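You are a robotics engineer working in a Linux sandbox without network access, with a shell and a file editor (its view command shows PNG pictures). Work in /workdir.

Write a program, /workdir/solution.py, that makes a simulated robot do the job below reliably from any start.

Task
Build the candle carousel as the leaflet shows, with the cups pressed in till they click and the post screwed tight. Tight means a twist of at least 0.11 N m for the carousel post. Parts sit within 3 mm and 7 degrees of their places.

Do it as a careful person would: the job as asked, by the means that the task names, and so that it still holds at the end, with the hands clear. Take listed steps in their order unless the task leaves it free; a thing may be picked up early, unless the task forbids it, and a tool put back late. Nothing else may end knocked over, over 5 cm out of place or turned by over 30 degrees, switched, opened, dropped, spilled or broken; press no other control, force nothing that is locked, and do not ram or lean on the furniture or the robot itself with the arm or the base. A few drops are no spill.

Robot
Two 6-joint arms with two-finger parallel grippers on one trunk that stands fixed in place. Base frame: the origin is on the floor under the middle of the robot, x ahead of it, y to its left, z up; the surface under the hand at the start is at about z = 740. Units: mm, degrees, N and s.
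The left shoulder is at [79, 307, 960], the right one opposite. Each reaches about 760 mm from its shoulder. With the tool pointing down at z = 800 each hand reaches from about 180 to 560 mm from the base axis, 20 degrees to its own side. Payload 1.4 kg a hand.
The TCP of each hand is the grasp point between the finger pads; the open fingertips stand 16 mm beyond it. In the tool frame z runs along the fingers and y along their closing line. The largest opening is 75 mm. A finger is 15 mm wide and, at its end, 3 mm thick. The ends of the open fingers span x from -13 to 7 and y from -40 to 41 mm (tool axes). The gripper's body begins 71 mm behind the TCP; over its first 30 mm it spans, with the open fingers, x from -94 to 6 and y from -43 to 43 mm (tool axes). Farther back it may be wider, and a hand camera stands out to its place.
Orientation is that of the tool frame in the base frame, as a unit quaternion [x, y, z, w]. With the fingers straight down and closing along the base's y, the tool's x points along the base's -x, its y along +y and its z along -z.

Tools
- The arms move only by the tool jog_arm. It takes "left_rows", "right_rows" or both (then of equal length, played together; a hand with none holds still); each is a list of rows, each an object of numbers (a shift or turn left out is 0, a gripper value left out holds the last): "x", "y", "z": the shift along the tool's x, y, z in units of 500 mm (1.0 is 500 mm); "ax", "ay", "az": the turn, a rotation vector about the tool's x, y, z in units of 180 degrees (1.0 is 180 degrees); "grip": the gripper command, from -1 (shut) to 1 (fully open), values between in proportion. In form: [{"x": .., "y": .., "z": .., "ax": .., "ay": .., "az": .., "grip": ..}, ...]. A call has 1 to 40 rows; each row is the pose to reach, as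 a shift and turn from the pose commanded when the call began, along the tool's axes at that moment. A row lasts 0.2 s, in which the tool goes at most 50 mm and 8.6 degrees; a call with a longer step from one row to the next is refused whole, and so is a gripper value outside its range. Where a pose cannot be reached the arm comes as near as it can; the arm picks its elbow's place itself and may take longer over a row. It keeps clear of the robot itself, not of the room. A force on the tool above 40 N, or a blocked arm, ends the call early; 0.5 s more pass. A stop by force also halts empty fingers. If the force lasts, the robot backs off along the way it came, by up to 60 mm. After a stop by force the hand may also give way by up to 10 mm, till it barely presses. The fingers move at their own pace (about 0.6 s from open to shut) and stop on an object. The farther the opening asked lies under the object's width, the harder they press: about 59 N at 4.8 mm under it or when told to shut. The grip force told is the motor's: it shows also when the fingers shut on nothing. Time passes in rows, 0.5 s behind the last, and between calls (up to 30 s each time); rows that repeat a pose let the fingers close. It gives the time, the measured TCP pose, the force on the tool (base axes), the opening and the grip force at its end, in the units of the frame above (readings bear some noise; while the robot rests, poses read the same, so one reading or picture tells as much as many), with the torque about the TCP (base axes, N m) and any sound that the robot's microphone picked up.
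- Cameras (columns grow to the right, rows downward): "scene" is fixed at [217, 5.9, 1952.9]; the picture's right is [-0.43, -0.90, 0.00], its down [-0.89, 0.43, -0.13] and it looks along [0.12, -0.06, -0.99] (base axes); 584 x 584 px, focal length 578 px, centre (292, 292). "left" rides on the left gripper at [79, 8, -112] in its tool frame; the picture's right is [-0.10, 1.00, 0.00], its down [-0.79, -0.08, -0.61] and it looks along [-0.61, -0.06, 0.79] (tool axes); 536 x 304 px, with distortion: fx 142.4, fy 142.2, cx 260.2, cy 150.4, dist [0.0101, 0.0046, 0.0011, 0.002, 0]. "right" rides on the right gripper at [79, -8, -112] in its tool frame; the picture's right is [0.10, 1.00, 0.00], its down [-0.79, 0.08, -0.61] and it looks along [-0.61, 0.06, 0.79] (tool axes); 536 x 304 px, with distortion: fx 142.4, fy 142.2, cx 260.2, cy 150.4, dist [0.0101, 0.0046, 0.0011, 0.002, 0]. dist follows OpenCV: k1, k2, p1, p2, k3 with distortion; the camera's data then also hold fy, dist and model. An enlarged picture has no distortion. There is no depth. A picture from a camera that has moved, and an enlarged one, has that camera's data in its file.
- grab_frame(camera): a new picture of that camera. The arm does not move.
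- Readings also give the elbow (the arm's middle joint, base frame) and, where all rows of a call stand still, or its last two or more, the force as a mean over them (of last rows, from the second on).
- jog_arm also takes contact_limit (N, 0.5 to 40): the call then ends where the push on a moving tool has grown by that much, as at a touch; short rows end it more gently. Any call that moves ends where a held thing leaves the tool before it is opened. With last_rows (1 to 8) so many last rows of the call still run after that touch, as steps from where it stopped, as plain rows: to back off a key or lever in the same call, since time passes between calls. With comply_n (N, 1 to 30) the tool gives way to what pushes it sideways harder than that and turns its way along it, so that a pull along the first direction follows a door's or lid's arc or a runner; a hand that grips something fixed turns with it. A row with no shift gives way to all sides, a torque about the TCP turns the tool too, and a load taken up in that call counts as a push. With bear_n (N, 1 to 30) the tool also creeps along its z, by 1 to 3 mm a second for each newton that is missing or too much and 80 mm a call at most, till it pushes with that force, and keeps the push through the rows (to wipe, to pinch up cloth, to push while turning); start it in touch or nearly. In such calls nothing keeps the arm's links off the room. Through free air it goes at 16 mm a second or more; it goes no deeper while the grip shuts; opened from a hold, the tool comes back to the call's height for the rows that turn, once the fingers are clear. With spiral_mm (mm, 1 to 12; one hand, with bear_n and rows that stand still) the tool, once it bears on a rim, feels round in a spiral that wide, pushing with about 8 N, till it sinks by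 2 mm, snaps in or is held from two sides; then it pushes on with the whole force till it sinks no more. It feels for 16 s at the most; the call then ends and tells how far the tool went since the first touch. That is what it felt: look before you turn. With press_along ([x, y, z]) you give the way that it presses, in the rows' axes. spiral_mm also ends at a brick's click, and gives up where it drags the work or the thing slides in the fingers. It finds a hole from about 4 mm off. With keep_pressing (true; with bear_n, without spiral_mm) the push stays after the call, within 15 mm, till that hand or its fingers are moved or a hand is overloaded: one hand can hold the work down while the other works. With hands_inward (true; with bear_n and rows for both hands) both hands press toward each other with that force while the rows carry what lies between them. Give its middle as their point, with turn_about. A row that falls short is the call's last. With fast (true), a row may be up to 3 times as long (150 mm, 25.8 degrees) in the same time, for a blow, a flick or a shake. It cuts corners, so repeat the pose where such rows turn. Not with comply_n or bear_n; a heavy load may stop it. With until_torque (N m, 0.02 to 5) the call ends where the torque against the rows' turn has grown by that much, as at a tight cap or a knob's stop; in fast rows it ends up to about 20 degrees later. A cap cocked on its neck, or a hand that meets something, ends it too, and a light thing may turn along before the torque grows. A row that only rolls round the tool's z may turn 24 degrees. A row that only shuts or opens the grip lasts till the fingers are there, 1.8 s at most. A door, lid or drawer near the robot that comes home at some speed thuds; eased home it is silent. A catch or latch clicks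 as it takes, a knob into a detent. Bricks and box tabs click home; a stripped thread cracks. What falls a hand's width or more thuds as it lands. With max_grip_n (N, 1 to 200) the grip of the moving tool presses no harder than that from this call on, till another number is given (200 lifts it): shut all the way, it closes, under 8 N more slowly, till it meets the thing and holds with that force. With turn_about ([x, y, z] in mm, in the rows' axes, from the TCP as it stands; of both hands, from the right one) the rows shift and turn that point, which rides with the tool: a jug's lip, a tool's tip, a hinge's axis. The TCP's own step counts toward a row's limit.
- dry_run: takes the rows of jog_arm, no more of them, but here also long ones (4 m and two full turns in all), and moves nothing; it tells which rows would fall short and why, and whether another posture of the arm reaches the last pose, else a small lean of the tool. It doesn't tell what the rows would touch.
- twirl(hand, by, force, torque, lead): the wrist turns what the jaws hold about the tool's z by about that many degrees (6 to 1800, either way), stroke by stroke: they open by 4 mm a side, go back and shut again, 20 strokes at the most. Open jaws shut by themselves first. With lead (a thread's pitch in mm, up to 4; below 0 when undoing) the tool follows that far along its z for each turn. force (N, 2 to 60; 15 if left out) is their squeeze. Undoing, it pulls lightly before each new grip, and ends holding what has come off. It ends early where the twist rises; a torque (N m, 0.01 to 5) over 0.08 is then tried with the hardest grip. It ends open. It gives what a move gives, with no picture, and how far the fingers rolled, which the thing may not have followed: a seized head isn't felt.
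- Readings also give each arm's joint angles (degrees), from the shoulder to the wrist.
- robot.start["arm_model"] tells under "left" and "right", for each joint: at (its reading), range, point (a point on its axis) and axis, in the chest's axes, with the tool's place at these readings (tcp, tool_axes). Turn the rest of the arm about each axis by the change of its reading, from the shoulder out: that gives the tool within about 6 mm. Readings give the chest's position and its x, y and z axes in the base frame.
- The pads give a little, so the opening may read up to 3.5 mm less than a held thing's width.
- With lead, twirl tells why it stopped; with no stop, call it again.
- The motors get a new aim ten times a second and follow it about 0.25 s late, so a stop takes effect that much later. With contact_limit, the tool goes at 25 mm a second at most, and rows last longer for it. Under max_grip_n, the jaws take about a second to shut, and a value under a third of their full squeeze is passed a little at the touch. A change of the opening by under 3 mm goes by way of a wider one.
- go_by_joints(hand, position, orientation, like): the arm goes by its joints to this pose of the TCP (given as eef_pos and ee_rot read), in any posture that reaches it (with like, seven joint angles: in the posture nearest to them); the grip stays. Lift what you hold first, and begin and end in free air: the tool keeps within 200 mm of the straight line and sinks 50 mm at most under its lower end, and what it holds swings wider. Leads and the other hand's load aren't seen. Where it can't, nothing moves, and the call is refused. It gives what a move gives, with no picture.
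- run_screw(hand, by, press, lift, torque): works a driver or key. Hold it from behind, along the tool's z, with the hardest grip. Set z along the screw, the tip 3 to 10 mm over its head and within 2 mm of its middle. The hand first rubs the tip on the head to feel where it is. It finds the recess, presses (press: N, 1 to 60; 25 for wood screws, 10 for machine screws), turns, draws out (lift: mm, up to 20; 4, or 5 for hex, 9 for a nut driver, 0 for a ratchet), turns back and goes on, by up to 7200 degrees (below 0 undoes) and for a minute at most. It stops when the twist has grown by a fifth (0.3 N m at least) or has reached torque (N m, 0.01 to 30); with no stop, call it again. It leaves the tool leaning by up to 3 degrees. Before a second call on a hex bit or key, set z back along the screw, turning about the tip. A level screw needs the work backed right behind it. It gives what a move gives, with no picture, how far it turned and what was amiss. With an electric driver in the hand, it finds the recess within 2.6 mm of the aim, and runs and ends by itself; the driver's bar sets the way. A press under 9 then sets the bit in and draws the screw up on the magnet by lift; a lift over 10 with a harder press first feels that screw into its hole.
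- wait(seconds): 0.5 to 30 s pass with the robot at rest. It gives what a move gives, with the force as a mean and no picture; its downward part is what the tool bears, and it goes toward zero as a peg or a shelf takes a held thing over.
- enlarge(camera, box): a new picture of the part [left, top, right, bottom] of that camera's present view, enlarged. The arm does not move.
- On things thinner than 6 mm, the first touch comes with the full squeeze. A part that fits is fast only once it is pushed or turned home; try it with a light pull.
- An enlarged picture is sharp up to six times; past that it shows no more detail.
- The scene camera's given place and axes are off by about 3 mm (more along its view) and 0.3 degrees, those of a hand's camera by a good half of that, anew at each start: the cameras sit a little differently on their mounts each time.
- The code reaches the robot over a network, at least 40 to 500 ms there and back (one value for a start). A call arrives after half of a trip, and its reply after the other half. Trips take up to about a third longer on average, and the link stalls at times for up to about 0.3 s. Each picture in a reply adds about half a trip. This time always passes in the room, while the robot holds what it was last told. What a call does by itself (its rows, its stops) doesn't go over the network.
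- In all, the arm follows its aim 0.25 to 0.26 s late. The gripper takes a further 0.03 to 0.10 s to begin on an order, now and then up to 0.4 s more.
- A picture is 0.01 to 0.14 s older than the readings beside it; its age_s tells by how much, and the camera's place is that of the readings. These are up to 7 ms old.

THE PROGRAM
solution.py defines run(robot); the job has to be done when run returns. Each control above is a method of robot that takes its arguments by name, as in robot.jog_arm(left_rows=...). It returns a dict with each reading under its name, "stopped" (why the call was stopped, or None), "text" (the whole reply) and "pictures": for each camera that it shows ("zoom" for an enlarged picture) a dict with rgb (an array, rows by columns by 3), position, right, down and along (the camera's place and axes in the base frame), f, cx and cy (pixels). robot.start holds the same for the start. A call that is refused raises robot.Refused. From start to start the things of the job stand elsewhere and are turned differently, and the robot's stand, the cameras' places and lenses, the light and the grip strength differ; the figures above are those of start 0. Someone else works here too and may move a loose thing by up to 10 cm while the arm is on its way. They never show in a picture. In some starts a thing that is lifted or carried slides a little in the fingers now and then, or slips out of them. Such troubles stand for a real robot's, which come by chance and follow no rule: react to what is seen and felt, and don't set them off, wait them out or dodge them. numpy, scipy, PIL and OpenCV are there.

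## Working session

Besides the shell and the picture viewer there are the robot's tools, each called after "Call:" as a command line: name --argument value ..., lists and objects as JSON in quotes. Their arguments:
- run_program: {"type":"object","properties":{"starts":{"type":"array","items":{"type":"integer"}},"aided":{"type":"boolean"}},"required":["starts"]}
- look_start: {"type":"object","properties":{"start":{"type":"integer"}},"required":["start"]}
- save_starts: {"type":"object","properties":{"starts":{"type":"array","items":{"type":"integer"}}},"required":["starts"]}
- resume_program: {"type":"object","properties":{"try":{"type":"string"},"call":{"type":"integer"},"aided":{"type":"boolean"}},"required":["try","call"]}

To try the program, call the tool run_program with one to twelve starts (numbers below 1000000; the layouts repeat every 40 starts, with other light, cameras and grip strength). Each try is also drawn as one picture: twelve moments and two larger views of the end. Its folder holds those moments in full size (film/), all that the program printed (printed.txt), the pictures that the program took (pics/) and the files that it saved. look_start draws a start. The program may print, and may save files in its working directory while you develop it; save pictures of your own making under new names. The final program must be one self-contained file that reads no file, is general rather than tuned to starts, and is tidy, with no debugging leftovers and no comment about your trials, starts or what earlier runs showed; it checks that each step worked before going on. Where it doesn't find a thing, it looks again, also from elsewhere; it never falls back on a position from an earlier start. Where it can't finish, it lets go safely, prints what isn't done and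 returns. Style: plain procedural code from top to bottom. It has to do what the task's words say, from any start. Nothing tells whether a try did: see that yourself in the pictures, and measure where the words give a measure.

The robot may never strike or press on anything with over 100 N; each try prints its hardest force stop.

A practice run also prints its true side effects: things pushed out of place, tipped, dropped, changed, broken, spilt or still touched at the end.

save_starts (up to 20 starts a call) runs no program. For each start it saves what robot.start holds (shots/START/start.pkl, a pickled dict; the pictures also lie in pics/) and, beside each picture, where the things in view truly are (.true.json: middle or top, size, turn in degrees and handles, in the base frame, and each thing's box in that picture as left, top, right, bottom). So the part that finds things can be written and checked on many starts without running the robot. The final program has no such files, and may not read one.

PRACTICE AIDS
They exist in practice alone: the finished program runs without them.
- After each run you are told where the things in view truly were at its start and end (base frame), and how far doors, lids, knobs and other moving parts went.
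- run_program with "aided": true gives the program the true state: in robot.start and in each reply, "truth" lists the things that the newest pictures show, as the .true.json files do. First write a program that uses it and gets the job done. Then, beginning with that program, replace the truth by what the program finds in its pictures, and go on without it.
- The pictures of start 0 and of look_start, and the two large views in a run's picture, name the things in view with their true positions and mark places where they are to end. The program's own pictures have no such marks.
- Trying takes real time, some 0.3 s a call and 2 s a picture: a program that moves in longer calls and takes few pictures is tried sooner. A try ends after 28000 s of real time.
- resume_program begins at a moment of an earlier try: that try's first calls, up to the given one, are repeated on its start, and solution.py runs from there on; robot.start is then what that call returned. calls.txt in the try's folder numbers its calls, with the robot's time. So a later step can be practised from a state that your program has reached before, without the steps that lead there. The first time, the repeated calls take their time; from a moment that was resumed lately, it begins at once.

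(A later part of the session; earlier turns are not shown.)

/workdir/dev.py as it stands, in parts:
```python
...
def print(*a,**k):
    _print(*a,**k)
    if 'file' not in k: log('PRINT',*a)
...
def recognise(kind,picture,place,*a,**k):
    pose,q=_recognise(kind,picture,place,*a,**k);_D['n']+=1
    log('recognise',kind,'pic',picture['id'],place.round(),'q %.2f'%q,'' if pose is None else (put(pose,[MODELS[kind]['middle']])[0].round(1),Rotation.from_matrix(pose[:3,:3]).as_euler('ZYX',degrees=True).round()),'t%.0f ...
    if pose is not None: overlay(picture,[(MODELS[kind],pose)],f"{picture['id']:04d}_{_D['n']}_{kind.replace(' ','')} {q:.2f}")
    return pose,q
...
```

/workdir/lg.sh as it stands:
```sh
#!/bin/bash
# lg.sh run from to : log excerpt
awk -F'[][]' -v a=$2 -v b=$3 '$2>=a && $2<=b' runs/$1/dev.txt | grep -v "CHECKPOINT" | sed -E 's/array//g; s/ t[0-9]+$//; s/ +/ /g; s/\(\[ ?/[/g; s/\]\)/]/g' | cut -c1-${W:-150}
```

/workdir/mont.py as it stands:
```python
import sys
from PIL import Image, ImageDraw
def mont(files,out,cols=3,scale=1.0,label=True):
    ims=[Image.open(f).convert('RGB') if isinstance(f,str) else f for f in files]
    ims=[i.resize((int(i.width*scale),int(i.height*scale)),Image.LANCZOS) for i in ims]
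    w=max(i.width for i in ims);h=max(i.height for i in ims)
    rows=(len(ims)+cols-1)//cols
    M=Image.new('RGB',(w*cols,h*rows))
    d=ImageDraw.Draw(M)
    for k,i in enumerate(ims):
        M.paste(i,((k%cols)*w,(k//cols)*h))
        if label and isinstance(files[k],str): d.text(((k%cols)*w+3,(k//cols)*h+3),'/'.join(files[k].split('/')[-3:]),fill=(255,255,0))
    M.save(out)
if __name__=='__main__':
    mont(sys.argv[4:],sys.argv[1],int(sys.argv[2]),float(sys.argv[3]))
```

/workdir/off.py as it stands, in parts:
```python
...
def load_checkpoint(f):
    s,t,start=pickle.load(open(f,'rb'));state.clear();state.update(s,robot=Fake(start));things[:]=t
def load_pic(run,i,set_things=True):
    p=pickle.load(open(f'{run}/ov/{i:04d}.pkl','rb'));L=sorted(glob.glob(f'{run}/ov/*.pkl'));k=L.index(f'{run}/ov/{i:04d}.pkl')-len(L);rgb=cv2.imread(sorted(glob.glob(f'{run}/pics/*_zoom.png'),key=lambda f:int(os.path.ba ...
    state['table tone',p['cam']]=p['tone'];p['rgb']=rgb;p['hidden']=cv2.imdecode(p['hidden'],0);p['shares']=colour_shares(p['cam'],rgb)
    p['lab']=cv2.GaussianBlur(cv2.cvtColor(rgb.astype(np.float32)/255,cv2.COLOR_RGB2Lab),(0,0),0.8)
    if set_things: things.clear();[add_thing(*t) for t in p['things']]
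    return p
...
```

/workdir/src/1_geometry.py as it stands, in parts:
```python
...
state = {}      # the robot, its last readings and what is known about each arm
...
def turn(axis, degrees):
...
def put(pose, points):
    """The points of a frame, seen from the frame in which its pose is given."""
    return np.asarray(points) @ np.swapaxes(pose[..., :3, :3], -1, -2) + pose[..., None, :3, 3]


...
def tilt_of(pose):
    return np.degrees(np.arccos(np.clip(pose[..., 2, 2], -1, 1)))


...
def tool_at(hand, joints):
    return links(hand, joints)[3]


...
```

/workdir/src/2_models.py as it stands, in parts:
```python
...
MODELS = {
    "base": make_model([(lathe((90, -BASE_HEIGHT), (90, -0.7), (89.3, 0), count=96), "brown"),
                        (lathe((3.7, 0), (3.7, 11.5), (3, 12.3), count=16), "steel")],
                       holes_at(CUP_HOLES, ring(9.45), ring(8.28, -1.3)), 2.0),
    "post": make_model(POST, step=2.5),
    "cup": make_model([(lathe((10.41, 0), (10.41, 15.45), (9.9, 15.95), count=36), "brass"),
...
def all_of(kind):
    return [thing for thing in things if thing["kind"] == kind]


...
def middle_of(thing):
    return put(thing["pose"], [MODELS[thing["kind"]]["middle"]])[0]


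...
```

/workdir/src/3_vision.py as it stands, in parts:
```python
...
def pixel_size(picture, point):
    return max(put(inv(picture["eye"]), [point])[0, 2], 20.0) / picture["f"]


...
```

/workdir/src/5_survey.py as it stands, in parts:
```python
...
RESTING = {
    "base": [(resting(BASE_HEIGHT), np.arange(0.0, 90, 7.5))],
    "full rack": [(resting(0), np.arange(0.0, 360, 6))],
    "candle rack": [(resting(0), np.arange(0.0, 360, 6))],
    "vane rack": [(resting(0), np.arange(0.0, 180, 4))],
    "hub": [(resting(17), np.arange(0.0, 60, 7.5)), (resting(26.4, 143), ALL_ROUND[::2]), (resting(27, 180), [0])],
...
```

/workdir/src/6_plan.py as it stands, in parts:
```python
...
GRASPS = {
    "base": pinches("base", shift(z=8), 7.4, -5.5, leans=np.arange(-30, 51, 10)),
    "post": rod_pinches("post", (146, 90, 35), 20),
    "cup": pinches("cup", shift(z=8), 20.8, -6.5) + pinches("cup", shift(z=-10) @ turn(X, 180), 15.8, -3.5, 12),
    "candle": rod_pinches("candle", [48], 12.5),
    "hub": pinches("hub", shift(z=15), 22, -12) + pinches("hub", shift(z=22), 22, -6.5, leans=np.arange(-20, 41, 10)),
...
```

```bash
cd /workdir && W=190 ./lg.sh 034_start0 323 383 | cut -c1-190; ls runs/034_start0/ov | awk -F_ '$1>=335 && $1<=380' | grep png
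```

```text
[323] recognise cup pic 323 [635. 95. 749.] q 0.83 ([641.4, 94.4, 748.5], [2., -0., 0.])
[323] plan cup left 9 pick 38 onward 68 finish 71 best pick 38 best finish 3 turn 0 tilts 40 40
[326] see cup q 0.89 at [641.3 95. 746.5] [ 1.7 -0.1 0. ] d [-0.1 0.6 -0. ] rot 0.2
[329] see cup q 0.87 at [641.2 95. 745.9] [ 1.6 -0.1 0. ] d [-0.1 0.1 -0.6] rot 0.1
[335] load cup q 0.36 first 0.34 change [-0. -0. 0. 0. 0. 0.] w 0.0
[335] TROUBLE the cup does not show between the fingers 
[337] STOP jog_arm stopped in row 1 (left hand): the held thing left the tool; the commanded pose is now the measured one
[337] TEXT jog_arm stopped in row 1 (left hand): the held thing left the tool; the commanded pose is now the measured one
[337] TROUBLE the left arm was stopped: stopped in row 1 (left hand): the held thing left the tool; the commanded pose is now the measured one 
[340] recognise cup pic 340 [636. 96. 754.] q 0.87 ([634.4, 97.3, 749.1], [1., -0., 0.])
[342] recognise cup pic 342 [634. 97. 749.] q 0.86 ([635.2, 99.7, 749. ], [2., -0., 0.])
[342] plan cup left 8 pick 47 onward 49 finish inf best pick 47 best finish 3 turn 0 tilts 30 30
[345] see cup q 0.83 at [634.5 99.5 747.1] [ 1.8 -0. 0.1] d [-0.8 -0.2 0.1] rot 0.3
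[350] see cup q 0.86 at [633.2 96.5 746.1] [ 1.7 -0. 0.1] d [-1.3 -3.1 -0.9] rot 0.0
[354] load cup q 0.88 first 0.88 change [-1. 0.1 -0.5 -0.1 -0.3 0.2] w 19.9
[354] seat costs [inf]
[354] table cost 24.0 [240. 60. 752.] -60.0 0.0
[356] load cup q 0.89 first 0.89 change [ 0.1 -0. -0.3 0. -0. -0. ] w 19.9
[363] recognise cup pic 363 [237. 64. 754.] q 0.84 ([234.7, 67.4, 754.2], [-61., 0., -1.])
[363] plan cup right 5 pick 7 onward 3 finish 3 best pick 7 best finish 3 turn 0.0 tilts 1 0
[367] see cup q 0.07 at [225.5 66.9 752.2] [-60.8 0. 0. ] d [-9.2 -0.4 -0. ] rot 1.1
[367] TROUBLE the cup is not where it was seen 
[371] recognise cup pic 371 [235. 67. 754.] q 0.08 ([217.6, 68.9, 754.4], [-111., 65., -180.])
[374] recognise cup pic 374 [235. 67. 754.] q 0.06 ([208.7, 68.3, 755. ], [-62., 0., -2.])
[377] recognise cup pic 377 [235. 67. 754.] q 0.82 ([312.4, 38.4, 752. ], [179., -3., 179.])
[379] recognise cup pic 379 [312. 38. 752.] q 0.86 ([314.1, 39.8, 748.8], [179., 0., 176.])
[379] TROUBLE no way was found to take the cup to its place 
[382] recognise cup pic 382 [314. 40. 749.] q 0.83 ([314.3, 38.6, 748.5], [-180., -2., 178.])
[382] TROUBLE no way was found to take the cup to its place 
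0335_140_load.png
0340_141_cup.png
0342_142_cup.png
0345_143_cup.png
0350_144_cup.png
0354_145_load.png
0356_146_load.png
0363_147_cup.png
0367_148_cup.png
0371_149_cup.png
0374_150_cup.png
0377_151_cup.png
0379_152_cup.png
```

```bash
cd /workdir && cat > /tmp/t1.py <<'E'
exec(open('/workdir/off.py').read())
run='runs/034_start0';load_checkpoint(run+'/cp380.pkl');state['fallen']={'cup'}
for i,pl in ((323,(641,94)),(326,(641,95)),(329,(641,95)),(340,(634,97)),(342,(635,99)),(345,(634,99)),(350,(633,96)),(363,(235,67)),(377,(313,39)),(379,(314,39)),(382,(314,39))):
    p=load_pic(run,i);place=np.array([*pl,754.]);ar=[t for t in things if not(t['kind']=='cup' and (norm(middle_of(t)-place)<90 and not t['pose'][2,3]>760))]
    ray=p['eye'][:3,3]-place
    print(i,'slant %.0f px %.2f'%(np.degrees(np.arccos(ray[2]/norm(ray))),pixel_size(p,place)),[round(recognise('cup',p,place,ar,20,[w])[1],2) for w in RESTING['cup']])
E
python /tmp/t1.py; cd runs/034_start0/ov; python /workdir/mont.py /tmp/m.png 3 1.0 0377_151_cup.png 0379_152_cup.png 0363_147_cup.png
```

```text
323 slant 49 px 0.26 [np.float64(0.84), np.float64(0.38), np.float64(0.45), np.float64(0.47)]
326 slant 61 px 0.19 [np.float64(0.89), np.float64(0.42), np.float64(0.53), np.float64(0.35)]
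329 slant 67 px 0.17 [np.float64(0.88), np.float64(0.39), np.float64(0.52), np.float64(0.46)]
340 slant 48 px 0.25 [np.float64(0.86), np.float64(0.39), np.float64(0.44), np.float64(0.51)]
342 slant 49 px 0.25 [np.float64(0.86), np.float64(0.38), np.float64(0.47), np.float64(0.49)]
345 slant 50 px 0.19 [np.float64(0.81), np.float64(0.36), np.float64(0.46), np.float64(0.43)]
350 slant 56 px 0.18 [np.float64(0.85), np.float64(0.37), np.float64(0.43), np.float64(0.38)]
363 slant 1 px 0.26 [np.float64(0.84), np.float64(0.86), np.float64(0.38), np.float64(0.39)]
377 slant 20 px 1.10 [np.float64(0.86), np.float64(0.89), np.float64(0.59), np.float64(0.64)]
379 slant 2 px 0.27 [np.float64(0.85), np.float64(0.85), np.float64(0.45), np.float64(0.39)]
382 slant 7 px 0.26 [np.float64(0.85), np.float64(0.83), np.float64(0.46), np.float64(0.41)]
```

View /tmp/m.png

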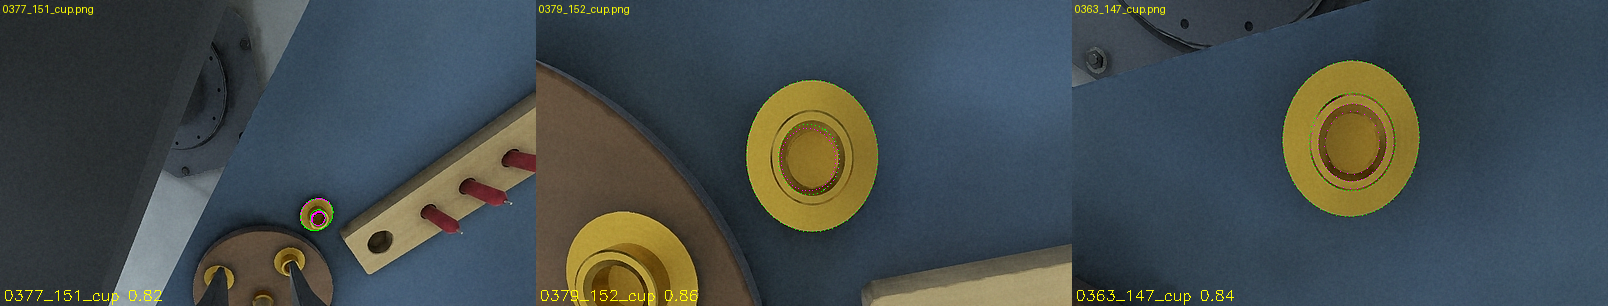

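```bash
cd /workdir && for d in runs/0[23]*_start*; do grep -H -E "left the tool" $d/dev.txt 2>/dev/null| grep STOP | cut -c1-110; grep -H -E "^\[[0-9]+\] load .* w [0-3]\.[0-9]$" $d/dev.txt 2>/dev/null | cut -c1-140; done; for s in 5 8 15; do n=$(grep -m1 "left the tool" runs/034_start$s/dev.txt | sed -E 's/\[([0-9]+)\].*/\1/'); echo "== $s $n"; W=150 ./lg.sh 034_start$s $((n-12)) $((n+8)) | grep -v TEXT; done
```

```text
runs/034_start0/dev.txt:[337] STOP jog_arm stopped in row 1 (left hand): the held thing left the tool; the com
runs/034_start0/dev.txt:[335] load cup q 0.36 first 0.34 change [-0. -0.  0.  0.  0.  0.] w 0.0
runs/034_start15/dev.txt:[976] STOP jog_arm stopped in row 8 (right hand): the held thing left the tool; the c
runs/034_start5/dev.txt:[309] STOP jog_arm stopped in row 12 (left hand): the held thing left the tool; the co
runs/034_start8/dev.txt:[903] STOP jog_arm stopped in row 6 (right hand): the held thing left the tool; the co
== 5 309
[297] recognise cup pic 297 [435. 363. 754.] q 0.86 ([433.7, 364.9, 753.8], [-5., 1., 0.])
[297] plan cup left 6 pick 1 onward 5 finish 5 best pick 0 best finish 4 turn 0.0 tilts 9 10
[300] see cup q 0.84 at [435. 365.4 749.4] [-5. -0. 0.1] d [ 1.3 0.4 -2.4] rot 0.7
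[303] see cup q 0.89 at [434.8 365.4 748.4] [-5.2 -0. 0.1] d [-0.1 0.1 -1. ] rot 0.3
[308] load cup q 0.91 first 0.91 change [ 0.8 0.1 -0. -0.3 -0.1 0.1] w 20.0
[308] seat costs [42. 5. inf]
[308] route 150 6
[309] STOP jog_arm stopped in row 12 (left hand): the held thing left the tool; the commanded pose is now the measured one
[309] TROUBLE the left arm was stopped: stopped in row 12 (left hand): the held thing left the tool; the commanded pose is now the measured one 
[312] recognise cup pic 312 [492. 161. 755.] q 0.22 ([506.5, 151.9, 756.8], [12., 68., -180.])
[314] recognise cup pic 314 [492. 161. 755.] q 0.26 ([506.3, 140.4, 756.3], [31., 65., -179.])
[316] recognise cup pic 316 [492. 161. 755.] q 0.84 ([483.4, 249.7, 751.9], [178., -2., -179.])
== 8 903
[891] see hub q 0.75 at [277.6 103.3 942.3] [-95.1 0.1 -0.1] d [ 0.2 0.5 -0. ] rot 0.8
[892] see vane q 0.93 at [275.5 70.5 942.3] [-94.1 5.4 -1.5] d [ 0.8 -0.2 -0.3] rot 1.9
[892] sits vane q 0.93 [0.86 0.84 0.03] tilt 5.5
[894] recognise vane pic 894 [ 340. -417. 746.] q 0.99 ([334.9, -417.1, 749.1], [-65., -4., -76.])
[894] plan vane right 41 pick 2 onward 84 finish inf best pick 1 best finish 20 turn 0 tilts 4 77
[897] see vane q 0.98 at [ 318.3 -390.8 745. ] [-65.1 -4. -76.6] d [ 1.5 -0.4 -0.8] rot 0.4
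[900] see vane q 0.99 at [ 318.7 -389.6 744.5] [-64.9 -4.1 -76.6] d [ 0.3 1.2 -0.6] rot 0.2
[903] STOP jog_arm stopped in row 6 (right hand): the held thing left the tool; the commanded pose is now the measured one
[903] TROUBLE the right arm was stopped: stopped in row 6 (right hand): the held thing left the tool; the commanded pose is now the measured one 
[906] recognise vane pic 906 [ 338. -416. 750.] q 0.98 ([336.6, -417. , 749.2], [-59., -4., -76.])
[906] plan vane right 41 pick 4 onward 84 finish inf best pick 4 best finish 20 turn 0 tilts 5 77
[909] see vane q 0.99 at [ 317.3 -393.7 744.9] [-59.7 -4. -76.5] d [ 1.3 -1.5 -0.9] rot 0.4
== 15 976
[964] recognise vane pic 964 [ 348. -576. 754.] q 0.98 ([343.6, -580.1, 750. ], [-5., -3., -76.])
[964] plan vane right 40 pick 2 onward 104 finish inf best pick 2 best finish 21 turn 0 tilts 11 77
[967] see vane q 0.98 at [ 312.1 -582.8 746.6] [ -4.5 -2.8 -76.1] d [ 0.7 -0.2 -0.5] rot 0.4
[970] see vane q 0.97 at [ 311.4 -583. 746.3] [ -4.7 -2.9 -76.2] d [-0.6 -0.2 -0.3] rot 0.2
[975] load vane q 0.92 first 0.92 change [-1.4 -0.3 -1.3 1. -0.6 -0.5] w 29.6
[975] seat costs [inf]
[975] table cost 83.0 [ 208.34 -493.93 748.2 ] -20.0 77.0
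[976] STOP jog_arm stopped in row 8 (right hand): the held thing left the tool; the commanded pose is now the measured one
[976] TROUBLE the right arm was stopped: stopped in row 8 (right hand): the held thing left the tool; the commanded pose is now the measured one 
[979] recognise vane pic 979 [ 243. -504. 750.] q 0.30 ([245.5, -549.9, 769.8], [-78., 0., -1.])
[981] recognise vane pic 981 [ 243. -504. 750.] q 0.26 ([247.5, -540. , 754.7], [-73., 8., 17.])
[983] recognise vane pic 983 [ 243. -504. 750.] q 0.88 ([249.4, -558.3, 753.1], [-80., 8., 144.])
```

```bash
cd /workdir && cat > /tmp/t2.py <<'E'
exec(open('/workdir/off.py').read())
c=MODELS['vane']['corners']
for roll in (-25,-105,-115,-125,-132):
    for pitch in (-4,-6,-8,-10):
        p=put(turn(Y,pitch)@turn(X,roll),c);print(roll,pitch,'block %.1f blade %.1f'%(-p[c[:,0]<9,2].min(),-p[c[:,0]>20,2].min()),end=' | ')
    print()
for k,(g,w) in enumerate(GRASPS['vane']):
    d=-g[:3,2];print(k,w,'from roll-up %.0f'%(np.degrees(np.arctan2(d[1],d[2]))%360),'x %.2f'%d[0],'cam side %.0f'%np.sign(np.cross(d,g[:3,0])[0]),end=' | ' if k%3<2 else '\n')
p=put(turn(Y,40),MODELS['hub']['corners']);print(p[:,2].min())
E
python /tmp/t2.py
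```

```text
-25 -4 block 12.2 blade -9.6 | -25 -6 block 12.3 blade -11.6 | -25 -8 block 12.4 blade -13.5 | -25 -10 block 12.5 blade -15.5 | 
-105 -4 block 10.8 blade 16.3 | -105 -6 block 11.0 blade 14.1 | -105 -8 block 11.2 blade 12.0 | -105 -10 block 11.4 blade 10.0 | 
-115 -4 block 13.3 blade 18.7 | -115 -6 block 13.5 blade 16.5 | -115 -8 block 13.7 blade 14.4 | -115 -10 block 13.9 blade 12.4 | 
-125 -4 block 15.3 blade 20.4 | -125 -6 block 15.6 blade 18.3 | -125 -8 block 15.7 blade 16.1 | -125 -10 block 15.9 blade 14.1 | 
-132 -4 block 16.5 blade 21.5 | -132 -6 block 16.7 blade 19.3 | -132 -8 block 16.9 blade 17.2 | -132 -10 block 17.1 blade 15.1 | 
0 16 from roll-up 0 x 0.00 cam side 1 | 1 16 from roll-up 352 x 0.00 cam side 1 | 2 16 from roll-up 345 x 0.00 cam side 1
3 16 from roll-up 338 x 0.00 cam side 1 | 4 16 from roll-up 330 x 0.00 cam side 1 | 5 16 from roll-up 322 x -0.00 cam side 1
6 16 from roll-up 315 x -0.00 cam side 1 | 7 16 from roll-up 308 x -0.00 cam side 1 | 8 16 from roll-up 300 x -0.00 cam side 1
9 16 from roll-up 292 x -0.00 cam side 1 | 10 16 from roll-up 285 x -0.00 cam side 1 | 11 16 from roll-up 278 x -0.00 cam side 1
12 16 from roll-up 270 x -0.00 cam side 1 | 13 16 from roll-up 262 x -0.00 cam side 1 | 14 16 from roll-up 255 x -0.00 cam side 1
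15 16 from roll-up 248 x -0.00 cam side 1 | 16 16 from roll-up 240 x -0.00 cam side 1 | 17 16 from roll-up 180 x 0.00 cam side 1
18 16 from roll-up 172 x 0.00 cam side 1 | 19 16 from roll-up 165 x 0.00 cam side 1 | 20 16 from roll-up 158 x 0.00 cam side 1
21 16 from roll-up 150 x 0.00 cam side 1 | 22 16 from roll-up 142 x -0.00 cam side 1 | 23 16 from roll-up 135 x -0.00 cam side 1
24 16 from roll-up 127 x -0.00 cam side 1 | 25 16 from roll-up 120 x -0.00 cam side 1 | 26 16 from roll-up 113 x -0.00 cam side 1
27 16 from roll-up 105 x -0.00 cam side 1 | 28 16 from roll-up 98 x -0.00 cam side 1 | 29 16 from roll-up 90 x -0.00 cam side 1
30 16 from roll-up 82 x -0.00 cam side 1 | 31 16 from roll-up 75 x -0.00 cam side 1 | 32 16 from roll-up 68 x -0.00 cam side 1
33 16 from roll-up 60 x -0.00 cam side 1 | 34 12 from roll-up 0 x 0.26 cam side 0 | 35 12 from roll-up 0 x -0.00 cam side 0
36 12 from roll-up 0 x -0.26 cam side 0 | 37 12 from roll-up 0 x -0.50 cam side 0 | 38 12 from roll-up 0 x -0.71 cam side 0
39 12 from roll-up 0 x -0.87 cam side 0 | 40 31 from roll-up 283 x 0.25 cam side -1 | 41 31 from roll-up 283 x -0.01 cam side -1
42 31 from roll-up 283 x -0.27 cam side -1 | 43 31 from roll-up 283 x -0.51 cam side 0 | 44 31 from roll-up 283 x -0.72 cam side 0
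45 31 from roll-up 90 x 0.31 cam side 0 | 46 31 from roll-up 90 x 0.06 cam side 0 | 47 31 from roll-up 90 x -0.20 cam side 0
48 31 from roll-up 90 x -0.45 cam side 1 | 49 31 from roll-up 90 x -0.67 cam side 0 | 50 16 from roll-up 290 x -0.00 cam side -1
51 16 from roll-up 298 x -0.00 cam side -1 | 52 16 from roll-up 305 x -0.00 cam side -1 | 53 16 from roll-up 312 x -0.00 cam side -1
54 16 from roll-up 320 x -0.00 cam side -1 | 55 16 from roll-up 328 x 0.00 cam side -1 | 56 16 from roll-up 335 x 0.00 cam side -1
57 16 from roll-up 342 x 0.00 cam side -1 | 58 16 from roll-up 350 x 0.00 cam side -1 | 59 16 from roll-up 358 x 0.00 cam side -1
60 16 from roll-up 5 x 0.00 cam side -1 | 61 16 from roll-up 13 x 0.00 cam side -1 | 62 16 from roll-up 20 x 0.00 cam side -1
63 16 from roll-up 28 x 0.00 cam side -1 | 64 16 from roll-up 35 x 0.00 cam side -1 | 65 16 from roll-up 43 x 0.00 cam side -1
66 16 from roll-up 50 x 0.00 cam side -1 | 67 16 from roll-up 110 x -0.00 cam side -1 | 68 16 from roll-up 118 x -0.00 cam side -1
69 16 from roll-up 125 x -0.00 cam side -1 | 70 16 from roll-up 132 x -0.00 cam side -1 | 71 16 from roll-up 140 x -0.00 cam side -1
72 16 from roll-up 148 x 0.00 cam side -1 | 73 16 from roll-up 155 x 0.00 cam side -1 | 74 16 from roll-up 163 x 0.00 cam side -1
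75 16 from roll-up 170 x 0.00 cam side -1 | 76 16 from roll-up 178 x 0.00 cam side -1 | 77 16 from roll-up 185 x 0.00 cam side -1
78 16 from roll-up 192 x 0.00 cam side -1 | 79 16 from roll-up 200 x 0.00 cam side -1 | 80 16 from roll-up 208 x 0.00 cam side -1
81 16 from roll-up 215 x 0.00 cam side -1 | 82 16 from roll-up 222 x 0.00 cam side -1 | 83 16 from roll-up 230 x 0.00 cam side -1
84 12 from roll-up 0 x -0.50 cam side 1 | 85 12 from roll-up 0 x -0.26 cam side 1 | 86 12 from roll-up 360 x 0.00 cam side 1
87 12 from roll-up 360 x 0.26 cam side 1 | 88 12 from roll-up 360 x 0.50 cam side 1 | 89 12 from roll-up 360 x 0.71 cam side 1
90 12 from roll-up 360 x 0.87 cam side 1 | 91 31 from roll-up 283 x -0.10 cam side 1 | 92 31 from roll-up 283 x 0.16 cam side 1
93 31 from roll-up 283 x 0.41 cam side 1 | 94 31 from roll-up 283 x 0.63 cam side 1 | 95 31 from roll-up 283 x 0.81 cam side 1
96 31 from roll-up 90 x -0.03 cam side 1 | 97 31 from roll-up 90 x 0.23 cam side 1 | 98 31 from roll-up 90 x 0.47 cam side 1
99 31 from roll-up 90 x 0.69 cam side 1 | 100 31 from roll-up 90 x 0.85 cam side 1 | -41.30541035923035
```

```bash
cd /workdir && W=170 ./lg.sh 034_start1 432 475; sed -n '440,447p' runs/034_start1/calls.txt | cut -c1-200; ls runs/034_start1/ov | awk -F_ '$1>=436 && $1<=460' | grep png
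```

```text
[432] TEXT jog_arm heard: snap
[432] pushed cup 14.0 gap 6.5 height nan clicks 1 [4.7, 1.1, 11.6]
[435] route 120 5
[437] recognise hub pic 437 [ 365. -139. 761.] q 0.93 ([365. , -138.4, 761. ], [83., -0., 0.])
[437] carry right [501.12 -60.81] [380. 20.] 150.0
[440] see base q 1.00 at [498.1 -59.5 759.5] [154.3 -0. 0. ] d [-3. 1.3 -0.3] rot 0.4
[443] see base q 0.99 at [496.6 -57.7 759.3] [154. -0. 0.] d [-1.5 1.8 -0.2] rot 0.3
[445] TROUBLE something is in the way of the right hand 
[450] recognise hub pic 450 [ 365. -138. 761.] q 0.93 ([365.4, -139.5, 760.8], [82., -0., 1.])
[450] carry right [496.61 -57.72] [380. 20.] 150.0
[453] see base q 1.00 at [498. -59.4 759.3] [154. 0. 0.] d [ 1.4 -1.7 0. ] rot 0.1
[456] see base q 0.97 at [497.7 -59.2 759.3] [154. -0. 0.] d [-0.3 0.2 -0. ] rot 0.0
[458] TROUBLE something is in the way of the right hand 
[461] route 120 5
[464] see candle q 0.96 at [535.8 224.4 746. ] [-85.5 -0.1 -0.1] d [3.6 2.8 0.7] rot 0.2
[464] plan candle left 5 pick 2 onward 9 finish 9 best pick 1 best finish 2 turn 0.0 tilts 0 0
[467] see candle q 0.97 at [535.4 225.9 746.1] [-85.4 0.4 -0.3] d [-0.4 1.5 0. ] rot 0.6
[470] see candle q 0.98 at [535.3 226.7 745.6] [-85.5 0.5 -0.3] d [-0.1 0.8 -0.4] rot 0.1
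[475] load candle q 0.97 first 0.97 change [-2.3 0. -1.3 0.5 -0.5 0. ] w 11.5
[475] seat costs [ 6. inf inf inf]
[475] route 120 5
440 982.8 s enlarge
441 984.8 s jog_arm
442 987.1 s jog_arm
443 987.5 s enlarge
444 989.3 s jog_arm
445 990.8 s jog_arm
446 993.7 s wait
447 994.7 s jog_arm
0437_171_hub.png
0440_172_base.png
0443_173_base.png
0450_174_hub.png
0453_175_base.png
0456_176_base.png
```

```bash
cd /workdir && cat > /tmp/t3.py <<'E'
exec(open('/workdir/off.py').read())
load_checkpoint('runs/034_start1/cp448.pkl' if os.path.exists('runs/034_start1/cp448.pkl') else sorted(glob.glob('runs/034_start1/cp4*.pkl'))[2])
rec=pickle.load(open('runs/034_start1/moves.pkl','rb'))
for hand,q0,want,s0,s1,got,n,L in rec:
    if 438<=n<=459: print(n,hand,'want',tool_at(hand,want)[:3,3],'miss',(tool_at(hand,got)-tool_at(hand,want))[:3,3],'dq',got-want,'q',want.round())
b=all_of('base')[0];print(b['pose'][:3,3]);print([ (round(180-tilt_of(g)),g[:3,3].round()) for g,w in GRASPS['post']][:12])
E
python /tmp/t3.py; ls runs/034_start1/pics | grep -E "^0?44[0-9]"; cd runs/034_start1/ov; python /workdir/mont.py /tmp/m.png 2 1.3 0440_172_base.png 0443_173_base.png
```

```text
439 right want [498.04 -58.13 865.53] miss [-0.71  0.13 -0.04] dq [ 0.11 -0.15  0.38 -0.32  0.16  0.35] q [ 43.  52.  66.  59. 120. -97.]
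441 right want [494.86 -56.75 861.24] miss [ 0.56 -0.64  1.13] dq [-0.12 -0.07 -0.18  0.3  -0.08 -0.41] q [ 43.  51.  68.  57. 120. -97.]
442 right want [494.86 -56.75 817.24] miss [ 0.45  0.98 -0.03] dq [ 0.08  0.08 -0.06 -0.16  0.12 -0.21] q [ 43.  55.  71.  50. 120. -97.]
444 right want [493.41 -54.93 802.99] miss [ 5.92 -0.67 12.02] dq [-0.21 -1.11 -0.   -0.5   1.29  0.16] q [ 43.  57.  71.  49. 120. -97.]
445 right want [499.33 -55.6  815.01] miss [ 2.27 -1.65  0.84] dq [-0.2 -0.1  0.3 -0.7  0.5  0. ] q [ 43.  56.  71.  48. 121. -96.]
448 right want [501.47 -57.09 865.48] miss [ 0.19 -0.98 -1.52] dq [-0.1   0.34 -0.32  0.37 -0.   -0.1 ] q [ 43.  51.  68.  56. 122. -96.]
449 right want [374.38 -78.92 841.26] miss [-3.17  1.25  0.33] dq [ 0.17 -0.31  0.42  0.   -0.59  0.25] q [ 41.  48.  71.  69.  95. -32.]
452 right want [493.41 -54.93 864.99] miss [0.26 1.58 1.71] dq [ 0.09 -0.07 -0.3   0.06 -0.11  0.26] q [ 43.  52.  66.  59. 120. -97.]
454 right want [494.79 -56.62 861.04] miss [0.59 0.61 1.64] dq [ 0.05 -0.32  0.34 -0.46  0.19 -0.28] q [ 43.  52.  67.  58. 120. -97.]
455 right want [494.79 -56.62 817.04] miss [-0.08 -2.12 -1.18] dq [-0.15  0.44 -0.55  0.77  0.09  0.32] q [ 43.  55.  71.  50. 120. -97.]
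457 right want [494.48 -56.42 803.01] miss [ 4.75  2.51 12.42] dq [ 0.11 -1.01 -0.4  -0.17  1.1   0.23] q [ 43.  57.  71.  48. 120. -97.]
458 right want [499.24 -53.91 815.43] miss [1.22 1.76 0.27] dq [ 0.1  0.   0.1 -0.7  0.2 -0.1] q [ 43.  56.  71.  48. 121. -97.]
[496.61 -57.72 759.26]
[(50, array([  7.,   0., 153.])), (40, array([  5.,   0., 154.])), (30, array([  4.,   0., 155.])), (20, array([  2.,   0., 155.])), (10, array([  1.,   0., 156.])), (0, array([ -1.,   0., 156.])), (10, array([ -3.,   0., 155.])), (20, array([ -4.,   0., 155.])), (30, array([ -6.,   0., 154.])), (40, array([ -7.,   0., 153.])), (50, array([ -8.,   0., 151.])), (60, array([ -9.,   0., 150.]))]
441_zoom.json
441_zoom.png
449_zoom.json
449_zoom.png
```

View /tmp/m.png

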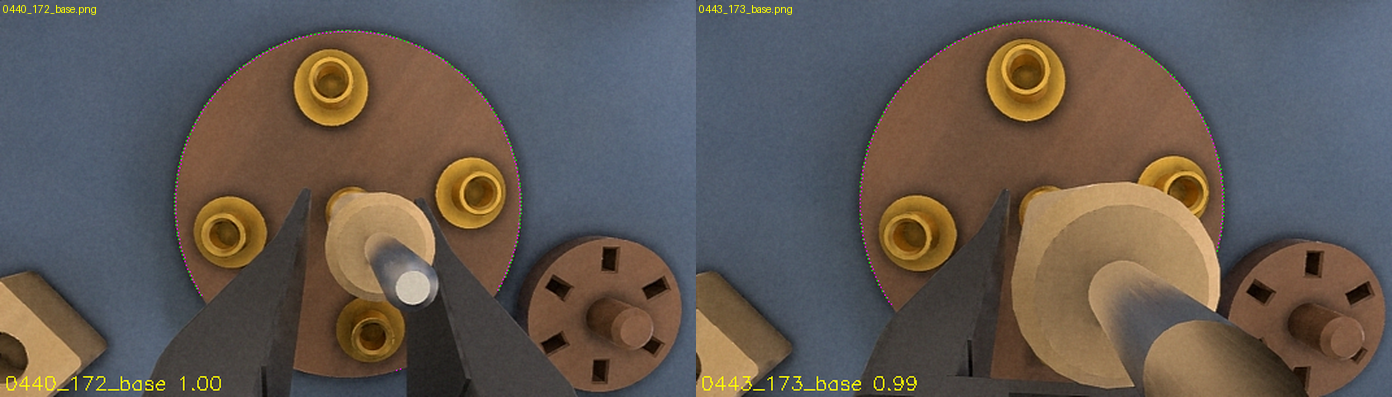

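```bash
cd /workdir && grep -h "mount" runs/034_start*/dev.txt | cut -c1-100 | head -20
```

```text
[7] mount left True [  79.48    8.61 -112.9 ] [  79.34    9.08 -112.03]
[11] mount right True [  77.84   -8.43 -112.5 ] [  79.18   -9.51 -112.49]
[211] STOP jog_arm stopped in row 7 (right hand): the torque grew by the amount asked; the commanded
[211] TEXT jog_arm stopped in row 7 (right hand): the torque grew by the amount asked; the commanded
[220] STOP jog_arm stopped in row 8 (right hand): the torque grew by the amount asked; the commanded
[220] TEXT jog_arm stopped in row 8 (right hand): the torque grew by the amount asked; the commanded
[7] mount left True [  78.02    7.53 -112.8 ] [  77.05    7.66 -111.98]
[11] mount right True [  79.72   -8.14 -112.52] [  80.43   -8.67 -112.69]
[253] STOP jog_arm stopped in row 25 (right hand): the torque grew by the amount asked; the commande
[253] TEXT jog_arm stopped in row 25 (right hand): the torque grew by the amount asked; the commande
[262] STOP jog_arm stopped in row 3 (right hand): the torque grew by the amount asked; the commanded
[262] TEXT jog_arm stopped in row 3 (right hand): the torque grew by the amount asked; the commanded
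[7] mount left True [  78.81    6.82 -112.84] [  81.01    7.67 -111.98]
[11] mount right True [  79.73   -7.29 -111.96] [  77.9    -6.71 -114.85]
[222] STOP jog_arm stopped in row 3 (right hand): the torque grew by the amount asked; the commanded
[222] TEXT jog_arm stopped in row 3 (right hand): the torque grew by the amount asked; the commanded
[231] STOP jog_arm stopped in row 3 (right hand): the torque grew by the amount asked; the commanded
[231] TEXT jog_arm stopped in row 3 (right hand): the torque grew by the amount asked; the commanded
[7] mount left True [  80.49    7.15 -113.22] [  79.65    7.12 -113.86]
[11] mount right True [  78.53   -6.54 -112.43] [  78.65   -6.42 -111.42]
```

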